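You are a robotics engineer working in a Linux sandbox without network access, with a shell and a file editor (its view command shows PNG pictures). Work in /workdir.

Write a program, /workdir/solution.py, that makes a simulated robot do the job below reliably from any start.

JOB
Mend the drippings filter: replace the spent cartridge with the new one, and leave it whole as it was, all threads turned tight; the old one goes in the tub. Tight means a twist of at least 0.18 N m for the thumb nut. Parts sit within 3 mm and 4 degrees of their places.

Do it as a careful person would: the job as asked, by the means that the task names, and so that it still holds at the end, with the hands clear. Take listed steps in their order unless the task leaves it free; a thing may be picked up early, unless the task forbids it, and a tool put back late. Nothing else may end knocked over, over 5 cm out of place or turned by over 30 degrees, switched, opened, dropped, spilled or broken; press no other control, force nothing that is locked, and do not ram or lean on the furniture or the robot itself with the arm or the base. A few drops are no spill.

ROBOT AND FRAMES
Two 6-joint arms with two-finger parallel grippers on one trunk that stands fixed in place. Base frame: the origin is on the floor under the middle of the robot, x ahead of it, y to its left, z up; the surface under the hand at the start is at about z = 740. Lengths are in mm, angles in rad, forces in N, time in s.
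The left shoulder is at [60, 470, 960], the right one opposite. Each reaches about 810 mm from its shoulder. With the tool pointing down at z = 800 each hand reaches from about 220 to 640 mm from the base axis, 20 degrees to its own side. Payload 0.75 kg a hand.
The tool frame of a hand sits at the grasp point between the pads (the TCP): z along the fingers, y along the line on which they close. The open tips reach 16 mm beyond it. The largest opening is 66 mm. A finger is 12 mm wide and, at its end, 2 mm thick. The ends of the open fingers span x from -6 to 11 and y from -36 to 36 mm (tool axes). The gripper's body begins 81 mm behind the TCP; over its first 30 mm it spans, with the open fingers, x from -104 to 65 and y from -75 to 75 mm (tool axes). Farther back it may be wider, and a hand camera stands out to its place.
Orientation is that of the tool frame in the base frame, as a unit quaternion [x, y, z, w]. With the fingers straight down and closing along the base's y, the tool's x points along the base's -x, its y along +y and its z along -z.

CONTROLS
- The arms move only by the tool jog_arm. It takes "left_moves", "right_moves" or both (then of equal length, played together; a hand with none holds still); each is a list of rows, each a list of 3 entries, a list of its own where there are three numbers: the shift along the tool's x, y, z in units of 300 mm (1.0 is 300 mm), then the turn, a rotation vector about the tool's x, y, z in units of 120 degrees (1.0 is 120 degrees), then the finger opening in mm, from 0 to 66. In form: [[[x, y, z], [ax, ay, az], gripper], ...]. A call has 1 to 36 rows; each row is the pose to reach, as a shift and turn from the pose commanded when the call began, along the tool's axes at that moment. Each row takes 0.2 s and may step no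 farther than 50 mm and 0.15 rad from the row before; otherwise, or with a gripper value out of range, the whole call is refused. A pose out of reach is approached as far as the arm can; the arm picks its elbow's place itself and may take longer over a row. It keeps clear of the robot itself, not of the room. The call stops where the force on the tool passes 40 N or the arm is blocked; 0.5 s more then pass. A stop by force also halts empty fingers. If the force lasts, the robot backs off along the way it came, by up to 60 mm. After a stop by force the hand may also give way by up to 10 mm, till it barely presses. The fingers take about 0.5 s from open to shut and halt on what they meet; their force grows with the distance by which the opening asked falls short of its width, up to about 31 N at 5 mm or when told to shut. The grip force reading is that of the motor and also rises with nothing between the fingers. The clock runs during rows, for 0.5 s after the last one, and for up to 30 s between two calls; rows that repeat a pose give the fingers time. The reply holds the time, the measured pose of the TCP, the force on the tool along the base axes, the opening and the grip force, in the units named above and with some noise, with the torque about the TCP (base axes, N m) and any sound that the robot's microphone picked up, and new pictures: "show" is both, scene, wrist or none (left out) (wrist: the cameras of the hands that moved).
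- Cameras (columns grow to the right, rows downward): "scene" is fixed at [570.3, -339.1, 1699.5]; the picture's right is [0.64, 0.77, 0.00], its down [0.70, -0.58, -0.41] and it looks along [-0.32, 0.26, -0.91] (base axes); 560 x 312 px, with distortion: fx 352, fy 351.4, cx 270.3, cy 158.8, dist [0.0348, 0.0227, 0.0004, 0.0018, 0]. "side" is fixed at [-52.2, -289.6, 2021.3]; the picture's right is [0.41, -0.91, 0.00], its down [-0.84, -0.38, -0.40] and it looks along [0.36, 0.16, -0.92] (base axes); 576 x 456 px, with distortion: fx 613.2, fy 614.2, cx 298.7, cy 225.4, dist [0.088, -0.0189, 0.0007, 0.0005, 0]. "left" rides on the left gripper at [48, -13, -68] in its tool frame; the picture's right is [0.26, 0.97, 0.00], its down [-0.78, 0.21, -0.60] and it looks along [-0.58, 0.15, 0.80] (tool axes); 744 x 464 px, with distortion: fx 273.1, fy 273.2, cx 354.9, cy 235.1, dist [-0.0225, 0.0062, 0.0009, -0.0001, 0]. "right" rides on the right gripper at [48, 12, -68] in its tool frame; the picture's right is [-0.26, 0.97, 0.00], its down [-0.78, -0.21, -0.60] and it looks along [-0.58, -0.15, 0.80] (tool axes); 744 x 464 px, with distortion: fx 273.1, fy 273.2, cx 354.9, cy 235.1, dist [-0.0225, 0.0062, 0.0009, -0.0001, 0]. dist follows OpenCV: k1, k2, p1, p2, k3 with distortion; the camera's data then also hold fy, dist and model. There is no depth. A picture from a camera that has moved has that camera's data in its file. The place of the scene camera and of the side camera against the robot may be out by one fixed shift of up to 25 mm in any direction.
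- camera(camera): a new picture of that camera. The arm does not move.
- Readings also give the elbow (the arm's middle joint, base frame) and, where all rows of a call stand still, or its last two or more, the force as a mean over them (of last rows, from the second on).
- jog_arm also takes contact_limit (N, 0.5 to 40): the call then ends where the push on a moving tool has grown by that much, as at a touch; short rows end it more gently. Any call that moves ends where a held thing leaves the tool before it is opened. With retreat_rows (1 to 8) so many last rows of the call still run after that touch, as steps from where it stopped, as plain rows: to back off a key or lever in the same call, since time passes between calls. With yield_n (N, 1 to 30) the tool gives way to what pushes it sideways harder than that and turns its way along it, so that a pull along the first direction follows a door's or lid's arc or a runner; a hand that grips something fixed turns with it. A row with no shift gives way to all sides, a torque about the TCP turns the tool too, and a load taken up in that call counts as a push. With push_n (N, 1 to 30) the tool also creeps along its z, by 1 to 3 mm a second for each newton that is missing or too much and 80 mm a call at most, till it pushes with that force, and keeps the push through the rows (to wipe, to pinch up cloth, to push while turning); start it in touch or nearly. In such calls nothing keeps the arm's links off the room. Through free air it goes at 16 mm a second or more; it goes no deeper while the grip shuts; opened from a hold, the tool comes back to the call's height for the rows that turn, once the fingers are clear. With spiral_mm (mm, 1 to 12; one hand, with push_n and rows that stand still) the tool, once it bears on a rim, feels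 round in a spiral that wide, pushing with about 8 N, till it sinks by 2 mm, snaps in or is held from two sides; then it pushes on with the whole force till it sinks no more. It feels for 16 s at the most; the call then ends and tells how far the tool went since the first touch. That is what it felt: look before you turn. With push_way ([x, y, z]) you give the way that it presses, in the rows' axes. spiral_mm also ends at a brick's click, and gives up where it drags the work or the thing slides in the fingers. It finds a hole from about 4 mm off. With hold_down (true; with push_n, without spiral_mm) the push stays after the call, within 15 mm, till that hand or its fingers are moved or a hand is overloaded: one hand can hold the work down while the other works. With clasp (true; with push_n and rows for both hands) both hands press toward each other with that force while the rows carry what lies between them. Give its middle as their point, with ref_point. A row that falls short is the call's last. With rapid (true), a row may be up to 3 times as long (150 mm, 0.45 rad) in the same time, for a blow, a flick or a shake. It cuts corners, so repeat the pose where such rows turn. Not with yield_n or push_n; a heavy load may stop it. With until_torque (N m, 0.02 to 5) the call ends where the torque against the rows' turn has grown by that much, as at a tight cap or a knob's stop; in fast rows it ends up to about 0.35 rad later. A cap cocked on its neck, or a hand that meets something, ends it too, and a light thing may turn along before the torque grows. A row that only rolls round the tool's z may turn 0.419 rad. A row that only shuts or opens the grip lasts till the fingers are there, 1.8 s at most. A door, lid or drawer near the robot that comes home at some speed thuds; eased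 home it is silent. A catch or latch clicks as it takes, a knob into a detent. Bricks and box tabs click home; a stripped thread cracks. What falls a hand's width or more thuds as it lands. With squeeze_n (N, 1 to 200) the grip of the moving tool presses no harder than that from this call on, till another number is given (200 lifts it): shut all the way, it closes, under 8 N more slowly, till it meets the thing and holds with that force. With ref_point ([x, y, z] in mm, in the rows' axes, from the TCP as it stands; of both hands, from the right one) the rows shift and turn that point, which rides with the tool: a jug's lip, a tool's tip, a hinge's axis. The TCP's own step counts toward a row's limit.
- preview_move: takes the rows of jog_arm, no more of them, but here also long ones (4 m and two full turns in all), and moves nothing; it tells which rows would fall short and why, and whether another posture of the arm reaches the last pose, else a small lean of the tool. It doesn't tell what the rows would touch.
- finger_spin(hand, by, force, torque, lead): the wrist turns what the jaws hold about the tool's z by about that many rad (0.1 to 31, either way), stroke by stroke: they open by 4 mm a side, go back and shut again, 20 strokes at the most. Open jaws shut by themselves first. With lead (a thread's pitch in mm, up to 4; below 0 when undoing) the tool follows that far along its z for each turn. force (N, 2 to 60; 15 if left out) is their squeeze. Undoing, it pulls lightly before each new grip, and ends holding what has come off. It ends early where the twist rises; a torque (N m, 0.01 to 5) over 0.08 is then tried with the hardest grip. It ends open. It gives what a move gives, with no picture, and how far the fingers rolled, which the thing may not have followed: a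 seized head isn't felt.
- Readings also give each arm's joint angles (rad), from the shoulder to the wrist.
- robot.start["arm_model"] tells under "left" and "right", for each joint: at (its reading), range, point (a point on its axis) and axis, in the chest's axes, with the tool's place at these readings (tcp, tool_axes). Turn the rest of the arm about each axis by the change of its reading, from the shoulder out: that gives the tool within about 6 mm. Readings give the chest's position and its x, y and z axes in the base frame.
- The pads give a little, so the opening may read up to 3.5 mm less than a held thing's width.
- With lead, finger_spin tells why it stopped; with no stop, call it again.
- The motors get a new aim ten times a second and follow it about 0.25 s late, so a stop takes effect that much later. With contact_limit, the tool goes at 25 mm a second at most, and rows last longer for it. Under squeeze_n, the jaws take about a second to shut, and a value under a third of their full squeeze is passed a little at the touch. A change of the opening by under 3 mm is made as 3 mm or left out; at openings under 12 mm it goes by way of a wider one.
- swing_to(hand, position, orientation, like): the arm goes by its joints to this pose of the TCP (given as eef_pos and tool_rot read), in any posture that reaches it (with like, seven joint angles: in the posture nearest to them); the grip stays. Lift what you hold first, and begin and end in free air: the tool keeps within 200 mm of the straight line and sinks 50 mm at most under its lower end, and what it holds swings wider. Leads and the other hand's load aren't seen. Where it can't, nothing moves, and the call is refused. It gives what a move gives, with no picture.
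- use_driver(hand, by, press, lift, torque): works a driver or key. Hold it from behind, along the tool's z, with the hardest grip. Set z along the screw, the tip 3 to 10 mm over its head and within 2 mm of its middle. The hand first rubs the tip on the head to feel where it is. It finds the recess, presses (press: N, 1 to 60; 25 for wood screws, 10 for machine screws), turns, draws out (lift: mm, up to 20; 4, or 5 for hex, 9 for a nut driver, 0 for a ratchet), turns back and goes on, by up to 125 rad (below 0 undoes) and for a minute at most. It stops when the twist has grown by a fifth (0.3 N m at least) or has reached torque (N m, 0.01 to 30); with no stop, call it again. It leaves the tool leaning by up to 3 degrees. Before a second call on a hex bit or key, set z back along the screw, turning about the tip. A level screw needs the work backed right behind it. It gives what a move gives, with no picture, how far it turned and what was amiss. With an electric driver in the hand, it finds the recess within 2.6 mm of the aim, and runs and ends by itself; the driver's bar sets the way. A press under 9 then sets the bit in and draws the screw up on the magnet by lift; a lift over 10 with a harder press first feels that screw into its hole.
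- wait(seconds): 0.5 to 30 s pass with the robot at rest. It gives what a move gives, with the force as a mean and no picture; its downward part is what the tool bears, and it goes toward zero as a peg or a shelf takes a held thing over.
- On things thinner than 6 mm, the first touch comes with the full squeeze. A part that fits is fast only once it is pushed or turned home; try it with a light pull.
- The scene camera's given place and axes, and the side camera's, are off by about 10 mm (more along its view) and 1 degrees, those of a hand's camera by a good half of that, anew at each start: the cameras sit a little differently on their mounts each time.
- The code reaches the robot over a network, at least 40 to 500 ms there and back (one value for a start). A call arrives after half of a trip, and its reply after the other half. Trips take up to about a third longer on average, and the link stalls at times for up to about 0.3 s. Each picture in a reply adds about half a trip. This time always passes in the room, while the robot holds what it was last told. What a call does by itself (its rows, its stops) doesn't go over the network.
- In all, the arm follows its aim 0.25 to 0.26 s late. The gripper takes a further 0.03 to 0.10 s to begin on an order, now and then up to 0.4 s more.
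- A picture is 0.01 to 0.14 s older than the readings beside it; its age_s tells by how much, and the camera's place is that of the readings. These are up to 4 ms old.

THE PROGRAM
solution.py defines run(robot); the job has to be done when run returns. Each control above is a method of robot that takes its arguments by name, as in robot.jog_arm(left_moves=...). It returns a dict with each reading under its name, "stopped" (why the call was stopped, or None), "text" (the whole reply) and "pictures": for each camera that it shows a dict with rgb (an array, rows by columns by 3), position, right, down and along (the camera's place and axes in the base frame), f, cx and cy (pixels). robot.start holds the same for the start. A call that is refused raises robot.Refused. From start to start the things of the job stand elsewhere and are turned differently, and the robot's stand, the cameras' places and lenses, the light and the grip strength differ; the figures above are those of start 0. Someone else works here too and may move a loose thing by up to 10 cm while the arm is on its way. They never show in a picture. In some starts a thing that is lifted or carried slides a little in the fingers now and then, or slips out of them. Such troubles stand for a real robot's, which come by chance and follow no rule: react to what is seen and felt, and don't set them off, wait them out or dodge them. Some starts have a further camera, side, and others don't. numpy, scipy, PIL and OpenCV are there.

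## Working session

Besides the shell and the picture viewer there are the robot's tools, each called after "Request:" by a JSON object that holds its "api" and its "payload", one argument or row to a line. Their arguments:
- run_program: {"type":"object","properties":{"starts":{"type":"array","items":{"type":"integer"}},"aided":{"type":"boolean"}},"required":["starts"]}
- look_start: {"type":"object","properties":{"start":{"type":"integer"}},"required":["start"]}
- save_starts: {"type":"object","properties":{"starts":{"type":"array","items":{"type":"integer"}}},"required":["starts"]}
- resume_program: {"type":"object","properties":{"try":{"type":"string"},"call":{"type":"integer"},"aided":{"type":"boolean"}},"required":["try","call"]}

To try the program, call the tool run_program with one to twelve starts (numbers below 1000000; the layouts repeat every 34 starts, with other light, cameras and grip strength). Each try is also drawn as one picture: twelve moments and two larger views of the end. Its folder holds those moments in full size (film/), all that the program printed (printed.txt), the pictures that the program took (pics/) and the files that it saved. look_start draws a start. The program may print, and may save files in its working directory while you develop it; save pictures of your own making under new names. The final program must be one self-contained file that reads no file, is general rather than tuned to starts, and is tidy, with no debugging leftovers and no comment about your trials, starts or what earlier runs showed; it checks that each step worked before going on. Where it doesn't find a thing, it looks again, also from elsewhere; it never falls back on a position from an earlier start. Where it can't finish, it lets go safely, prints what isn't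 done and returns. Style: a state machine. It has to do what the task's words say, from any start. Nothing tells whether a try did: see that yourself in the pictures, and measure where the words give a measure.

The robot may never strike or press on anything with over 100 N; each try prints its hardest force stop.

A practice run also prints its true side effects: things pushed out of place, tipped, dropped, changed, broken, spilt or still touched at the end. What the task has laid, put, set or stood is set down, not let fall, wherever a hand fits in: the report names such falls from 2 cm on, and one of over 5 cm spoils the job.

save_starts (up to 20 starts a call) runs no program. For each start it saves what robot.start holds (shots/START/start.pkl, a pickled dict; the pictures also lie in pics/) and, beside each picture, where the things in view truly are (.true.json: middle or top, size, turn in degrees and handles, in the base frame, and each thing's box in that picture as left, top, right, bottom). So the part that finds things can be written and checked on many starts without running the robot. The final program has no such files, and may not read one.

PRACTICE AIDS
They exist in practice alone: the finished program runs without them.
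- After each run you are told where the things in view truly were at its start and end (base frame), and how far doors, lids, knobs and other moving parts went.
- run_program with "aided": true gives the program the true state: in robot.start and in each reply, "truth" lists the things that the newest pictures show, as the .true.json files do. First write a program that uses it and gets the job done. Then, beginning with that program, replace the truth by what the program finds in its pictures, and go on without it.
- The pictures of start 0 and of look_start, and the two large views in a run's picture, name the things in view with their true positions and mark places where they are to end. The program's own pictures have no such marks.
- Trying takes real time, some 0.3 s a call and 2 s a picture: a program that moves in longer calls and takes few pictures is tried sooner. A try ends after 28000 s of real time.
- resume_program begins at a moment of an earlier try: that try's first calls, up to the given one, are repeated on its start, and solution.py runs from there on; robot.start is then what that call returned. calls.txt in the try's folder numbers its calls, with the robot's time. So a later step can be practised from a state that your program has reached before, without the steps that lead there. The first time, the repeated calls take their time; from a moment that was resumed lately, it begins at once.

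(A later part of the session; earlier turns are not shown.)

View /workdir/tmp/m.png

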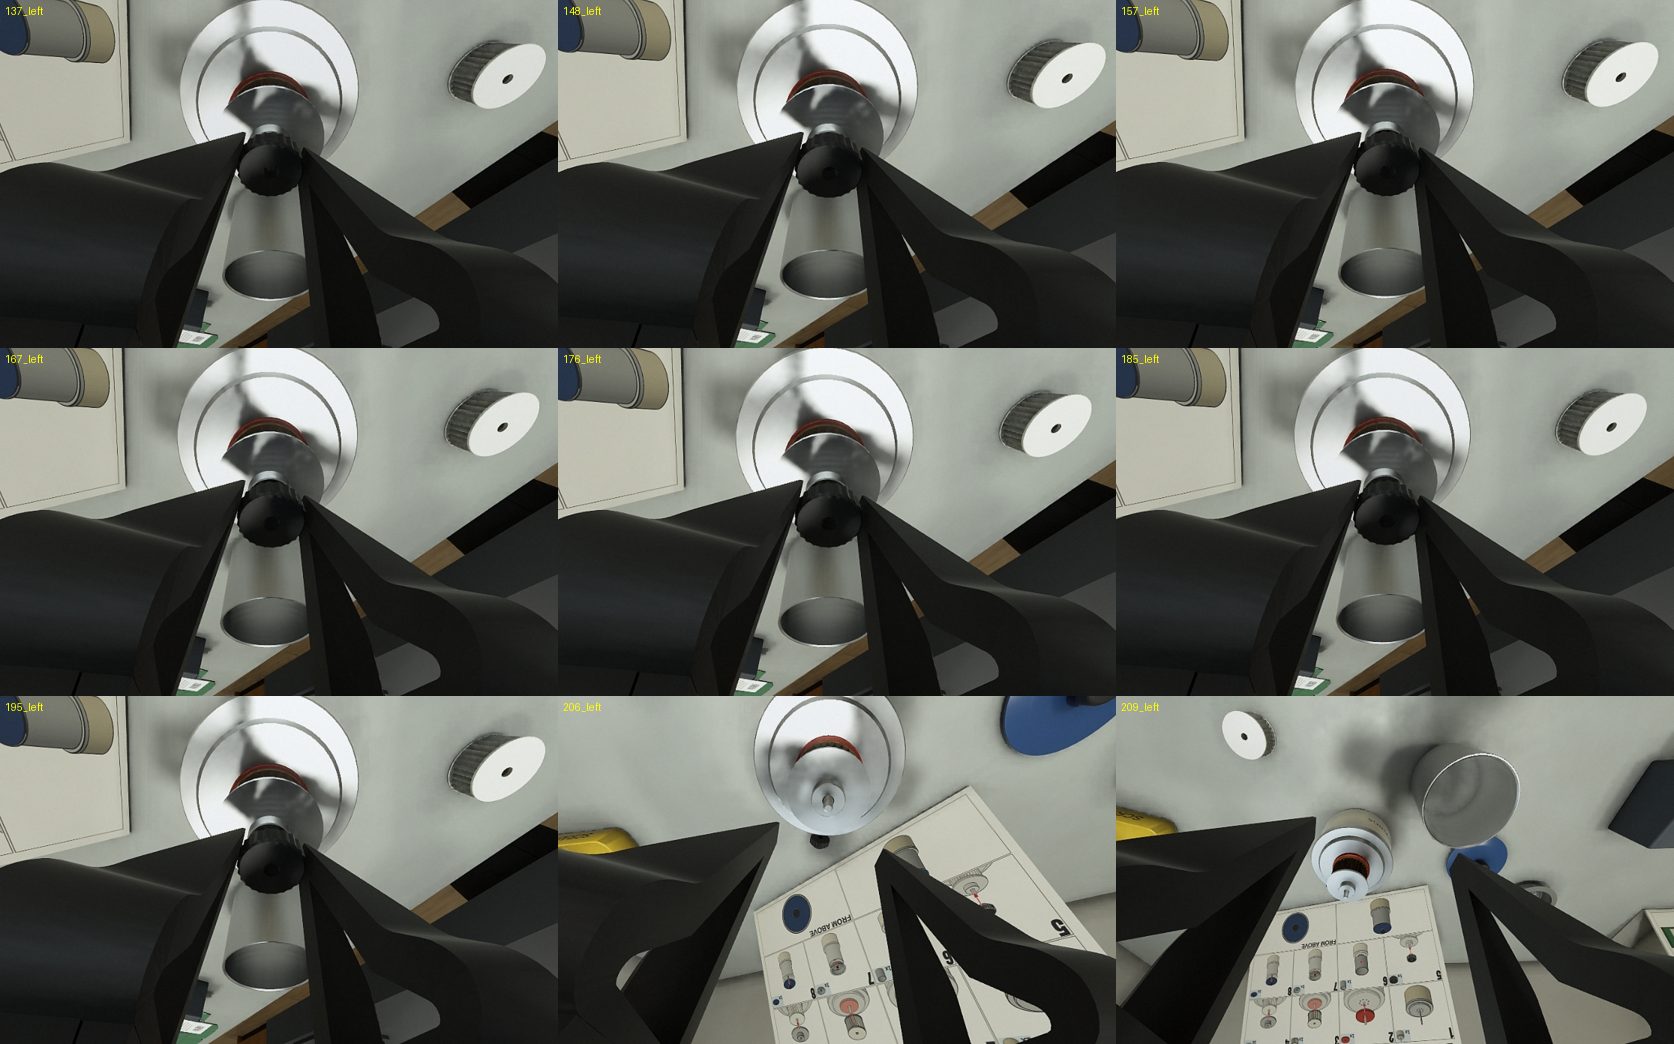

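```bash
cd /workdir && wc -l src/* && cat src/50_job.py
```

```text
  483 src/10_vision.py
  409 src/20_arm.py
  181 src/30_parts.py
  261 src/40_world.py
  638 src/50_job.py
   86 src/90_dev.py
 2058 total


# ------------------------------------------------------------------ the job

class State(Enum):
    SURVEY = auto()
    CHOOSE = auto()
    SEARCH = auto()
    APPROACH = auto()
    UNSCREW = auto()
    GRASP = auto()
    SET_DOWN = auto()
    MOUNT = auto()
    RELEASE = auto()
    TIGHTEN = auto()
    RECOVER = auto()
    FINISH = auto()
    GIVE_UP = auto()
    DONE = auto()


class Stopped(Exception):
    """The robot broke off a move, or the fingers don't hold what they should."""


ASSEMBLY = (NEW, DISC, NUT, SLEEVE, BASKET, LID)
MOST_SETBACKS, MOST_REPEATS = 30, 5
STROKE, THREAD_PITCH, SPIN_HEIGHT, SPIN_OPENING = 2.6, 1.0, 18.5, 42
SLIPPING_SQUEEZE, FULL_SQUEEZE = 16, 200
TIGHT, AMPLE = 0.26, 0.31  # twists as read, with the wrist's friction in them
CREEP = 0.6                # how far the wide parts shift toward the arm as they seat
OVER_ALL = 275.0           # the fingers' height over the table that clears whatever stands on it


class Job:
    """The state machine. Each state is a method that returns the next state."""

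    def __init__(self, robot):
        self.link = Link(robot)
        self.arms = [Arm(self.link, name) for name in ("left", "right")]
        self.world = World()
        self.arm = None       # the arm that is out over the table
        self.move = None      # the carry under way
        self.held = None      # the carried part's place in the tool's frame
        self.missing = None   # the filter or the tub, while it isn't where it was
        self.redo = None      # a part that has to come off the filter again
        self.setbacks = []
        self.failure = None   # why the job is being given up

    def run(self):
        state = State.SURVEY
        while state is not State.DONE:
            state = self.step(state)

    def step(self, state):
        try:
            return getattr(self, state.name.lower())()
        except (Stopped, self.link.robot.Refused) as trouble:
            return self.setback(str(trouble), State.RECOVER)

    def setback(self, why, state=State.CHOOSE):
        self.setbacks.append(why)
        too_often = self.setbacks.count(why) > MOST_REPEATS or len(self.setbacks) > MOST_SETBACKS
        return State.GIVE_UP if too_often or self.failure else state

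    def lose(self, thing):
        if thing in (Where.FILTER, Where.TUB):
            self.missing = thing
        else:
            self.world.lose(thing)
        return self.setback(f"the {thing.name.lower()} isn't where it was")

    # moving

    def go(self, *goals, **options):
        if not self.arm.go(*goals, **options):
            raise Stopped(self.link.state["stopped"])
        self.check_hold()

    def holds(self):
        width = self.move.grip.width
        return abs(self.arm.gap - width) < min(4, 0.6 * width)

    def check_hold(self):
        if self.held and not self.holds():
            raise Stopped(f"the {self.move.part.name} left the fingers")

    def travel(self, goal):
        load = foot_points(self.move.part, self.held) if self.held else np.zeros((0, 3))
        self.go(*self.world.route(self.arm, self.arm.eased(goal), load))

    def rise(self, by, step=20):
        self.go(self.arm.eased(self.arm.tool.shifted(by * UP)), step=step)

    def close_in(self, goal, axis=UP):
        """Brings the open fingers in round a part, along its axis."""
        arm = self.arm
        above = (arm.tool.p - goal.p) @ axis
        if above > 5:
            arm.settle(arm.reachable(goal.shifted(above * axis)), 2.5, height=4, tries=3)
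            self.go(arm.reachable(goal), step=10)
        arm.settle(arm.reachable(goal), 0.9, tries=3)

    def use(self, arm):
        """Gives the table to one arm, or to none."""
        if self.arm is not None and self.arm is not arm:
            self.arm.opening = 66
            self.travel(self.arm.rest)
        self.arm = arm

    def let_go(self):
        """Opens the fingers and draws them straight up, or out along a part that lies on its side."""
        arm = self.arm
        place = arm.tool @ self.held if self.held else self.world.place(self.move.part)
        arm.relax()
        arm.grip(self.move.grip.opening)
        self.held, self.world.askew = None, False
        self.go(arm.eased(arm.tool.shifted(HOVER * (place.a if place.lies else UP))), step=20)

    def grasping(self, place, yaw):
        return self.move.grip.taking(place, yaw, self.move.lean, self.arm.side)

    def holding(self, place):
        """The tool's frame that has the held part at a place."""
        R = pointing(self.move.put_yaw, self.move.lean)
        R = swing(R @ self.held.a, place.a) @ R
        return self.arm.reachable(Frame(place.p - R @ self.held.p, R), self.held.p)

    def height_over(self, place):
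        return ((self.arm.tool @ self.held).p - place.p) @ place.a

    def tips_below(self):
        """How far the fingertips reach below the held part's foot."""
        return max(0, TIP - self.held.p[2])

    def lower(self, place, step, lowest):
        """Lowers the held part toward a place, step by step, till it bears on something; gives its height then."""
        asked = height = self.height_over(place)
        pushes = [self.arm.push]
        while asked > lowest:
            asked, last = max(asked - (step if height - asked < 4 else 4), lowest), height
            self.go(self.holding(place.raised(asked)), step=6, free=False)
            height = self.height_over(place)
            pushes.append(self.arm.push)
            if pushes[-1] > max(15, min(pushes[-3:]) + 8) or (height - asked >= 4 and last - height < 2):
                break
        return height

    # seeing

    def carried(self):
        return [(self.move.part.shape, self.arm.tool @ self.held)] if self.held else []

    def see_filter(self, view, within):
        world = self.world
        fit = locate(world.filter_shape(), Axis(world.filter.p, UP), view, within, 0.35, self.carried())
        if fit.good:
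            world.filter = fit.place
        return fit.good

    def see(self, part, view, within):
        """Finds a part anew near its known place; gives what is amiss: the part, the filter under it, or nothing."""
        world = self.world
        mounted = world.where[part] is Where.FILTER
        if mounted and not self.see_filter(view, within):
            return Where.FILTER
        expected = world.place(part) if mounted or world.lies(part) else Axis(world.place(part).p, UP)
        others = world.hiding(part) + self.carried()
        fit = locate(part.shape, expected, view, (3, 2.5) if mounted else within, 1.2, others)
        if not fit.good:
            return part
        world.places[part] = fit.place
        if part is NUT and mounted:
            world.rise = (fit.place.p - world.filter.p) @ world.filter.a - NUT.seat
        return None

    def see_held(self, view, slid=-2.5):
        """Measures how the part sits in the fingers, where it may have slid."""
        tool = self.arm.tool
        fit = locate(self.move.part.shape, (tool @ self.held).raised(slid), view, (5, 7.5), 1.5)
        if fit.good:
            self.held = tool.inverse() @ fit.place

    def sees_tipped(self, view):
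        """Whether the held part has turned about the line between the pads."""
        tool, band = self.arm.tool, self.move.grip.band
        place = tool @ self.held
        axes = turn(np.outer(np.radians([0, -20, 20, -45, 45]), tool.R[:, 1])) @ place.a
        guesses = [Axis(place.at(band + 3) - band * a, a) for a in axes]
        fits = [locate(self.move.part.shape, guess, view, (4, 6), 8, tries=3) for guess in guesses]
        level = [fit.share for fit in fits if degrees_between(fit.place.a, place.a) < 9]
        return any(fit.good and fit.share > max(level, default=0) + 0.1 for fit in fits)

    def spot(self, shape, views, scans, others, taken):
        """Where the views agree on a shape, away from the places that are taken; each scan comes with its level."""
        fits = [fit for view in views for search, level in scans for fit in search(shape, view, level, others)
                if fit.sure and all(np.linalg.norm((fit.place.p - foot)[:2]) > 25 for foot in taken)]
        votes = [sum(other.share - 0.4 for other in fits if np.linalg.norm(other.place.p - fit.place.p) < 20)
                 + fit.count / 1e4 for fit in fits]
        return fits[np.argmax(votes)].place if fits else None

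    def spot_part(self, part, views):
        world = self.world
        under = [NUT] * (part is DISC)
        taken = [world.places[other].p for other in world.parts(Where.TABLE) + world.parts(Where.TUB)
                 if other not in under]
        scans = [(scan, world.table)] + [(scan, world.table + other.height) for other in under]
        scans += [(scan_lying, world.table)] * (part in world.dropped and part in RIGHTING)
        place = self.spot(part.shape, views, scans, world.hiding(), taken + [world.filter.p])
        if place:
            in_tub = world.tub is not None and np.linalg.norm(place.p - world.tub) < 55
            world.where[part], world.places[part] = Where.TUB if in_tub else Where.TABLE, place
        return bool(place)

    # SURVEY: the cameras' mounts, the arms' errors, and what is where

    def survey(self):
        world, shots, sightings = self.world, [], []

        def shoot(frame):
            self.go(frame)
            shots.append((self.arm, self.arm.q, self.arm.look()))
            return shots[-1][2]

        for self.arm in self.arms:
            self.go(self.arm.rest)
        for self.arm in self.arms:
            self.calibrate()
            for frame in self.arm.overviews():
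                view = shoot(frame)
                world.filter = world.filter or find_whole_filter(view)
                if world.filter:
                    break
            self.go(self.arm.rest)
        for self.arm in self.arms if world.filter else ():
            for yaw, lean, far in ((35, 15, 200), (0, 0, 160), (-35, 15, 200)):
                frame = self.arm.lookout(world.filter.p + (LID.entry + 10) * UP, yaw, lean, far)
                step = frame and find_whole_filter(shoot(frame))
                if step:
                    world.filter = step
                    sightings.append((self.arm, self.arm.q, self.arm.tool.inverse() @ step))
            self.go(self.arm.rest)
        self.arm = None
        if not sightings:
            world.filter = None
            return self.setback("the filter wasn't found", State.SURVEY)
        world.filter = fit_joint_errors(self.arms, sightings)
        for arm, q, view in shots:
            view.frame = arm.true_tool(q, arm.errors) @ arm.mount
        views = [view for _, _, view in shots]
        world.table = world.filter.p[2] - STEP_HEIGHT
        world.bare = find_bare_table(views, world.table)
        world.leaflet = find_leaflet(views, world.table)
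        world.tub = find_tub(views, world.table, world.hiding())
        self.missing = Where.TUB if world.tub is None else None
        self.spot_part(NEW, views)
        return State.CHOOSE

    def calibrate(self):
        arm = self.arm
        for yaw in (25, 0, 50):
            self.go(Frame(np.array([270, 290 * arm.side, 1090.0]), pointing(-yaw * arm.side)))
            shots = [(arm.grip(opening), arm.picture()) for opening in (44, 66)]
            arm.mount, share = find_mount(NOMINAL_MOUNT[arm.name], [(picture, gap) for gap, picture in shots[::-1]])
            if share > 0.8:
                break

    # CHOOSE: the next part, and how to carry it

    def next_step(self):
        world = self.world
        if self.held and (self.missing or self.redo or self.failure):
            return self.move.part, Where.TABLE
        if self.redo and world.where[self.redo] is Where.FILTER:
            return self.redo, Where.TABLE
        if world.where[SPENT] is Where.FILTER:
            topmost = max(world.parts(Where.FILTER), key=lambda part: part.seat + part.height)
            part = self.move.part if self.held else topmost
            return part, Where.TUB if part is SPENT else Where.TABLE
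        if world.where[SPENT] is not Where.TUB:
            return SPENT, Where.TUB
        for part in ASSEMBLY:
            if world.where[part] is not Where.FILTER or (part is NUT and not world.tight):
                return part, Where.FILTER
        return None, None

    def choose(self):
        world = self.world
        if world.bare is None:
            return State.SURVEY
        if not self.held and (self.missing or world.parts(Where.LOST)):
            return State.SEARCH
        part, to = self.next_step()
        if part is None:
            return State.FINISH
        move = world.plan(part, to, self.arms, self.move)
        if move is None:
            move = None if self.held else world.make_room(part, to, self.arms, self.move)
            if self.setback(f"the {part.name} is out of reach") is State.GIVE_UP or move is None:
                return State.GIVE_UP
        self.move = move
        return self.put_state() if self.held else State.APPROACH

    def put_state(self):
        return State.MOUNT if self.move.to is Where.FILTER else State.SET_DOWN

    # SEARCH: for what has been moved or dropped, first round its last place and then all over the table

    def search(self):
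        world = self.world
        thing = self.missing or world.parts(Where.LOST)[0]
        views = []
        for arm, frame in self.lookouts(world.last_seen(thing)):
            if self.arm is not None and self.arm.tool.p[2] < world.table + OVER_ALL - 10:
                self.rise(world.table + OVER_ALL - self.arm.tool.p[2], step=35)
            self.use(arm)
            arm.opening = 66
            frame = frame.shifted(max(0, world.table + OVER_ALL - frame.p[2]) * UP)
            self.travel(frame.shifted(world.headroom(arm, frame, np.zeros((0, 3))) * UP))
            views.append(arm.look())
            if len(views) > 1 and self.recognise(thing, views[-3:]):
                return State.CHOOSE
        return self.setback(f"the {thing.name.lower()} wasn't found")

    def lookouts(self, point):
        for arm in sorted(self.arms, key=lambda arm: point is not None and np.linalg.norm(point - arm.chain.shoulder)):
            near = [arm.lookout(point, yaw, 0, 380) for yaw in (25, -25, 0) if point is not None]
            for frame in near + arm.overviews():
                if frame:
                    yield arm, frame

    def recognise(self, thing, views):
        world = self.world
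        if thing is Where.TUB:
            tub = find_tub(views, world.table, world.hiding())
            world.tub, self.missing = (world.tub, thing) if tub is None else (tub, None)
            return tub is not None
        if thing is Where.FILTER:
            place = self.spot(world.filter_shape(), views, [(scan, world.table + STEP_HEIGHT)], (), ())
            world.filter, self.missing = (place, None) if place else (world.filter, thing)
            return bool(place)
        if self.spot_part(thing, views):
            return True
        seat = world.filter.raised(world.seat(thing))
        if any(locate(thing.shape, seat, view, (8, 5), 1.2, world.hiding()).sure for view in views):
            world.where[thing], self.redo = Where.FILTER, self.redo if thing.on_rod else thing
        return world.where[thing] is Where.FILTER

    # APPROACH: the open fingers come down round the part, guided by the hand's camera

    def approach(self):
        world, move = self.world, self.move
        part, arm = move.part, move.arm
        self.use(arm)
        arm.opening = move.grip.opening
        if move.to is Where.FILTER and not part.on_rod:
            self.travel(self.grasping(world.filter.raised(part.entry + 25), move.put_yaw))
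            if not self.see_filter(arm.look(), (18, 12)):
                return self.lose(Where.FILTER)
        if world.lies(part) and move.lean * world.places[part].a @ pointing(move.pick_yaw)[:, 0] > 0:
            world.places[part] = world.places[part].reversed(part.height)
        self.travel(self.grasping(world.place(part).raised(HOVER), move.pick_yaw))
        amiss = self.see(part, arm.look(), (20, 12))
        if not amiss:
            self.go(arm.reachable(self.grasping(world.places[part].raised(16), move.pick_yaw)), step=15)
            amiss = self.see(part, arm.look(), (5, 5))
        if amiss:
            return self.lose(amiss)
        if world.grip(part) != move.grip:
            return self.setback(f"the {part.name} lies otherwise than it did")
        if part is NUT and world.where[NUT] is Where.FILTER:
            if move.to is Where.FILTER:
                return State.TIGHTEN
            if not world.nut_free:
                return State.UNSCREW
        return State.GRASP

    # UNSCREW and TIGHTEN: strokes of the last joint, with the nut pressed down so that the crock stays put

    def take_nut(self, roll, squeeze, inward=0.0):
        """Grips the nut with the last joint at an angle; the nut lies so many mm toward the pads' middle."""
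        arm, world = self.arm, self.world
        arm.grip(SPIN_OPENING)
        arm.roll(roll)
        R = swing(arm.tool.R[:, 2], -UP) @ arm.tool.R
        self.close_in(Frame(world.filter.p + (world.seat(NUT) + SPIN_HEIGHT) * UP - inward * R[:, 0], R))
        arm.grip(0, squeeze)
        if not self.holds():
            raise Stopped("the fingers missed the thumb nut")
        return arm.q

    def count_turn(self, turned):
        self.world.rise = np.clip(self.world.rise + turned * THREAD_PITCH / (2 * np.pi), 0, NUT_TRAVEL)

    def ease_nut(self):
        """After a stroke: checks where the crock stands, and takes the strain out of the joints."""
        self.see_filter(self.arm.look(), (8, 3))
        self.arm.relax()

    def leave_nut(self):
        self.arm.grip(NUT.grip.opening)
        self.arm.roll(0)
        self.rise(HOVER / 2)

    def unscrew(self):
        arm, world = self.arm, self.world
        for _ in range(math.ceil((NUT_TRAVEL - world.rise + 1.2) / THREAD_PITCH * np.pi / STROKE)):
            arm.press(self.take_nut(-STROKE, FULL_SQUEEZE), 7)
            if world.rise < 1.5:
                arm.roll(0.6 - STROKE, 0.1)
            world.tight = False
            arm.roll(STROKE)
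            self.count_turn(2 * STROKE)
            self.ease_nut()
        self.leave_nut()
        world.nut_free = True
        return State.APPROACH

    def tighten(self):
        arm, world = self.arm, self.world
        world.nut_free = resists = False
        while world.rise > (1.5 if resists else 0):
            arm.press(self.take_nut(STROKE, SLIPPING_SQUEEZE), 6)
            resists = arm.roll(-STROKE, 0.41 if world.rise > 1.5 else 0.25, until_torque=0.1)["stopped"]
            self.count_turn(min(arm.rolled - STROKE, -1.5))
            self.ease_nut()
        drawn_up = any(self.draw_up(roll) for roll in (STROKE, STROKE - 0.8, STROKE))
        self.leave_nut()
        amiss = self.see(NUT, arm.look(), (8, 5))
        if amiss:
            return self.lose(amiss)
        world.tight = drawn_up and world.rise < 2
        if not world.tight and world.rise > 3.5:
            self.redo = NUT
        return State.CHOOSE if world.tight else self.setback("the thumb nut doesn't come tight")

    def draw_up(self, roll):
        """Turns the seated nut on in small steps, but not for long where the pads slip; True if it came tight."""
        arm, twists, twist, most, steps = self.arm, [0.0, 0.0], 0.0, 0.0, 14
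        arm.press(self.take_nut(roll, FULL_SQUEEZE, 1.0), 9)
        lowest = self.world.filter.p[2] + NUT.seat + SPIN_HEIGHT - 5
        while steps and most < AMPLE and arm.rolled > -STROKE and arm.tool.p[2] > lowest:
            arm.roll(arm.rolled - (0.15 if twist < 0.13 and twists[-1] < 0.17 else 0.05), 0.05, pause=3)
            twists.append(arm.reading("ft_torque")[2])
            twist = np.mean(twists[-3:])
            most = max(most, twist)
            steps -= most > 0.2
        self.ease_nut()
        return most >= TIGHT

    # GRASP: take hold, and lift the part clear

    def grasp(self):
        world, move, arm = self.world, self.move, self.arm
        part = move.part
        place, mounted = world.places[part], world.where[part] is Where.FILTER
        self.close_in(self.grasping(place, move.pick_yaw), place.a)
        arm.grip(0)
        if not self.holds():
            world.failed.append([part, arm, move.lean, move.pick_yaw])
            raise Stopped(f"the fingers missed the {part.name}")
        tool = arm.tool
        lift = (ROD_TIP if part.on_rod else world.top(part)) - world.seat(part) + 10 if mounted else 25
        if part is NUT and mounted:
            self.go(arm.reachable(tool.shifted(8 * place.a)), step=6, free=False)
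            if (arm.tool.p - tool.p) @ place.a < 4:
                world.nut_free = False
                raise Stopped("the thumb nut is still on its thread")
        self.held = tool.inverse() @ place
        world.where[part] = Where.HAND
        self.go(arm.reachable(tool.shifted(lift * (place.a if mounted else UP)), self.held.p), step=12)
        self.see_held(arm.look())
        return self.put_state()

    # SET_DOWN, MOUNT and RELEASE

    def set_down(self):
        world, move = self.world, self.move
        spot = Axis(move.foot, UP)
        on_nut = move.to is Where.TABLE and spot.p[2] > world.table + NUT.height / 2
        over = self.holding(spot.raised(60 if move.to is Where.TUB else 45 if on_nut else 25))
        self.travel(over.shifted(-25 * on_nut * over.R[:, 0]))
        view = self.arm.look()
        self.see_held(view)
        if move.to is Where.TUB and not shows_tub(view, move.foot, self.carried()):
            return self.lose(Where.TUB)
        if on_nut:
            if self.see(NUT, view, (20, 8)):
                return self.lose(NUT)
            spot = Axis(world.places[NUT].at(NUT.height), UP)
            self.go(self.holding(spot.raised(20)), step=15)
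            self.arm.settle(self.holding(spot.raised(8)), 1.5, self.held.p, 3, tries=3)
        else:
            self.go(self.holding(spot.raised(8 + self.tips_below())), step=15)
        if self.lower(spot, 5, -28) > 6:  # a joint that sticks feels like a touch
            self.lower(spot, 8, -28)
        return State.RELEASE

    def guide(self, height):
        """The place at a height on the line along which the held part goes on: the crock's axis."""
        world, part = self.world, self.move.part
        outward = -pointing(self.move.put_yaw)[:, 0] * (0 if part.on_rod else CREEP)
        return Axis(world.filter.at(height) + outward - world.astray_under(part), world.filter.a)

    def mount(self):
        world, move, arm = self.world, self.move, self.arm
        part = move.part
        seat, clear = part.seat + NUT_TRAVEL * (part is NUT), max(world.top(), part.entry) + 18
        self.travel(self.holding(self.guide(clear)))
        view = arm.look()
        self.see_held(view)
        if part.on_rod and not self.see_filter(view, (18, 12)):
            return self.lose(Where.FILTER)
        for _ in range(4):
            self.line_up()
            if self.put_on(seat):
                return State.RELEASE
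            if world.askew:
                break
        self.go(self.holding(self.guide(clear)), step=12)
        self.redo = part
        world.failed.append([part, arm, move.lean, move.put_yaw])
        return self.setback(f"the {part.name} doesn't go on")

    def line_up(self):
        """Brings the held part just over what guides it, and onto the filter's axis."""
        arm, part = self.arm, self.move.part

        def goal():
            way = arm.arc(self.held.p) if part.on_rod else UP
            return self.holding(self.guide(part.entry)).shifted(4 * way / way[2])

        self.go(goal(), step=12)
        for _ in range(3):
            arm.settle(goal(), 0.5, self.held.p, tries=4)
            self.check_hold()
            view = arm.look()
            self.see_held(view)
            if part.on_rod or part is SLEEVE:
                self.see_filter(view, (4, 4))
            if np.linalg.norm(arm.miss(goal(), self.held.p)[:2]) < 0.7:
                break

    def put_on(self, seat):
        """Lowers the held part as far as it goes; True if it went down to its seat."""
        arm, part = self.arm, self.move.part
        if part.on_rod:
            arm.dip(8, self.held.p)
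        self.lower(self.guide(seat), 8, -8)
        if part.on_rod:
            view = arm.look()
            self.world.askew = self.sees_tipped(view)
            if self.world.askew:
                return False
            self.see_held(view, 2.5)
        height = self.height_over(self.guide(seat))
        seated = -4.5 < height < min(4.5, 0.55 * (part.entry - seat)) + self.tips_below()
        if seated and not part.on_rod:
            arm.settle(self.holding(self.guide(seat + height + 1)), 0.6, self.held.p, 1.2)
        return seated

    def release(self):
        world, move, arm = self.world, self.move, self.arm
        part = move.part
        self.check_hold()
        world.places[part], world.where[part], self.redo = arm.tool @ self.held, move.to, None
        if part is NUT:
            world.rise, world.nut_free = NUT_TRAVEL, True
        self.let_go()
        if self.failure:
            return State.GIVE_UP
        aimed, why = world.place(part), f"the {part.name} doesn't sit true"
        within = 2.2 + 0.5 * self.setbacks.count(why)
        for lift in (0, 20):
            if lift:
                self.rise(lift)
            amiss = self.see(part, arm.look(), (8, 6))
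            if not amiss and (move.to is not Where.FILTER or self.sits_true(part, aimed, within)):
                return State.CHOOSE
        if amiss:
            return self.lose(amiss)
        self.redo = part
        return self.setback(why)

    def sits_true(self, part, aimed, within):
        """Whether a part that has been put on is seen on the filter's axis, upright and down on its seat."""
        world = self.world
        seen, rim = world.places[part], part.shape.edges[0][1]
        off = seen.at(rim) - (world.place(part) if part.on_rod else aimed).at(rim) + world.astray_under(part)
        if not part.on_rod:
            world.astray[part] = off * [1, 1, 0]
        centred = math.hypot(*off[:2]) < (2 * within if part.on_rod else within)
        return centred and abs(off[2]) < within + 1 and degrees_between(seen.a, UP) < within + 1

    # RECOVER, FINISH and GIVE_UP

    def recover(self):
        arm, world = self.arm, self.world
        if self.move is None or arm is None:
            return State.CHOOSE
        if self.held:
            arm.grip(0)
            if self.holds():
                self.rise(20)
                return State.CHOOSE
            world.places[self.move.part] = arm.tool @ self.held
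            world.lose(self.move.part)
            world.dropped.add(self.move.part)
        self.let_go()
        return State.CHOOSE

    def finish(self):
        self.use(None)
        print("The new cartridge is in, the filter is whole and tight, and the spent one is in the tub.")
        return State.DONE

    def give_up(self):
        world, first = self.world, self.failure is None
        self.failure = self.failure or self.setbacks[-1]
        if first and self.held and self.holds():
            return State.CHOOSE
        try:
            if self.held and self.holds():
                self.lower(Axis(np.r_[(self.arm.tool @ self.held).p[:2], world.table], UP), 8, -10)
            if self.move and self.arm:
                self.let_go()
                self.use(None)
        except (Stopped, self.link.robot.Refused) as trouble:
            print(f"The hand couldn't be drawn back: {trouble}.")
        undone = ["the spent cartridge isn't in the tub"] * (world.where[SPENT] is not Where.TUB)
        undone += [f"the {part.name} isn't on the filter" for part in ASSEMBLY if world.where[part] is not Where.FILTER]
        undone += ["the thumb nut isn't tight"] * (not world.tight)
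        print(f"Given up, as {self.failure}. Not done: {'; '.join(undone) or 'the last check'}.")
        return State.DONE


def run(robot):
    Job(robot).run()
```

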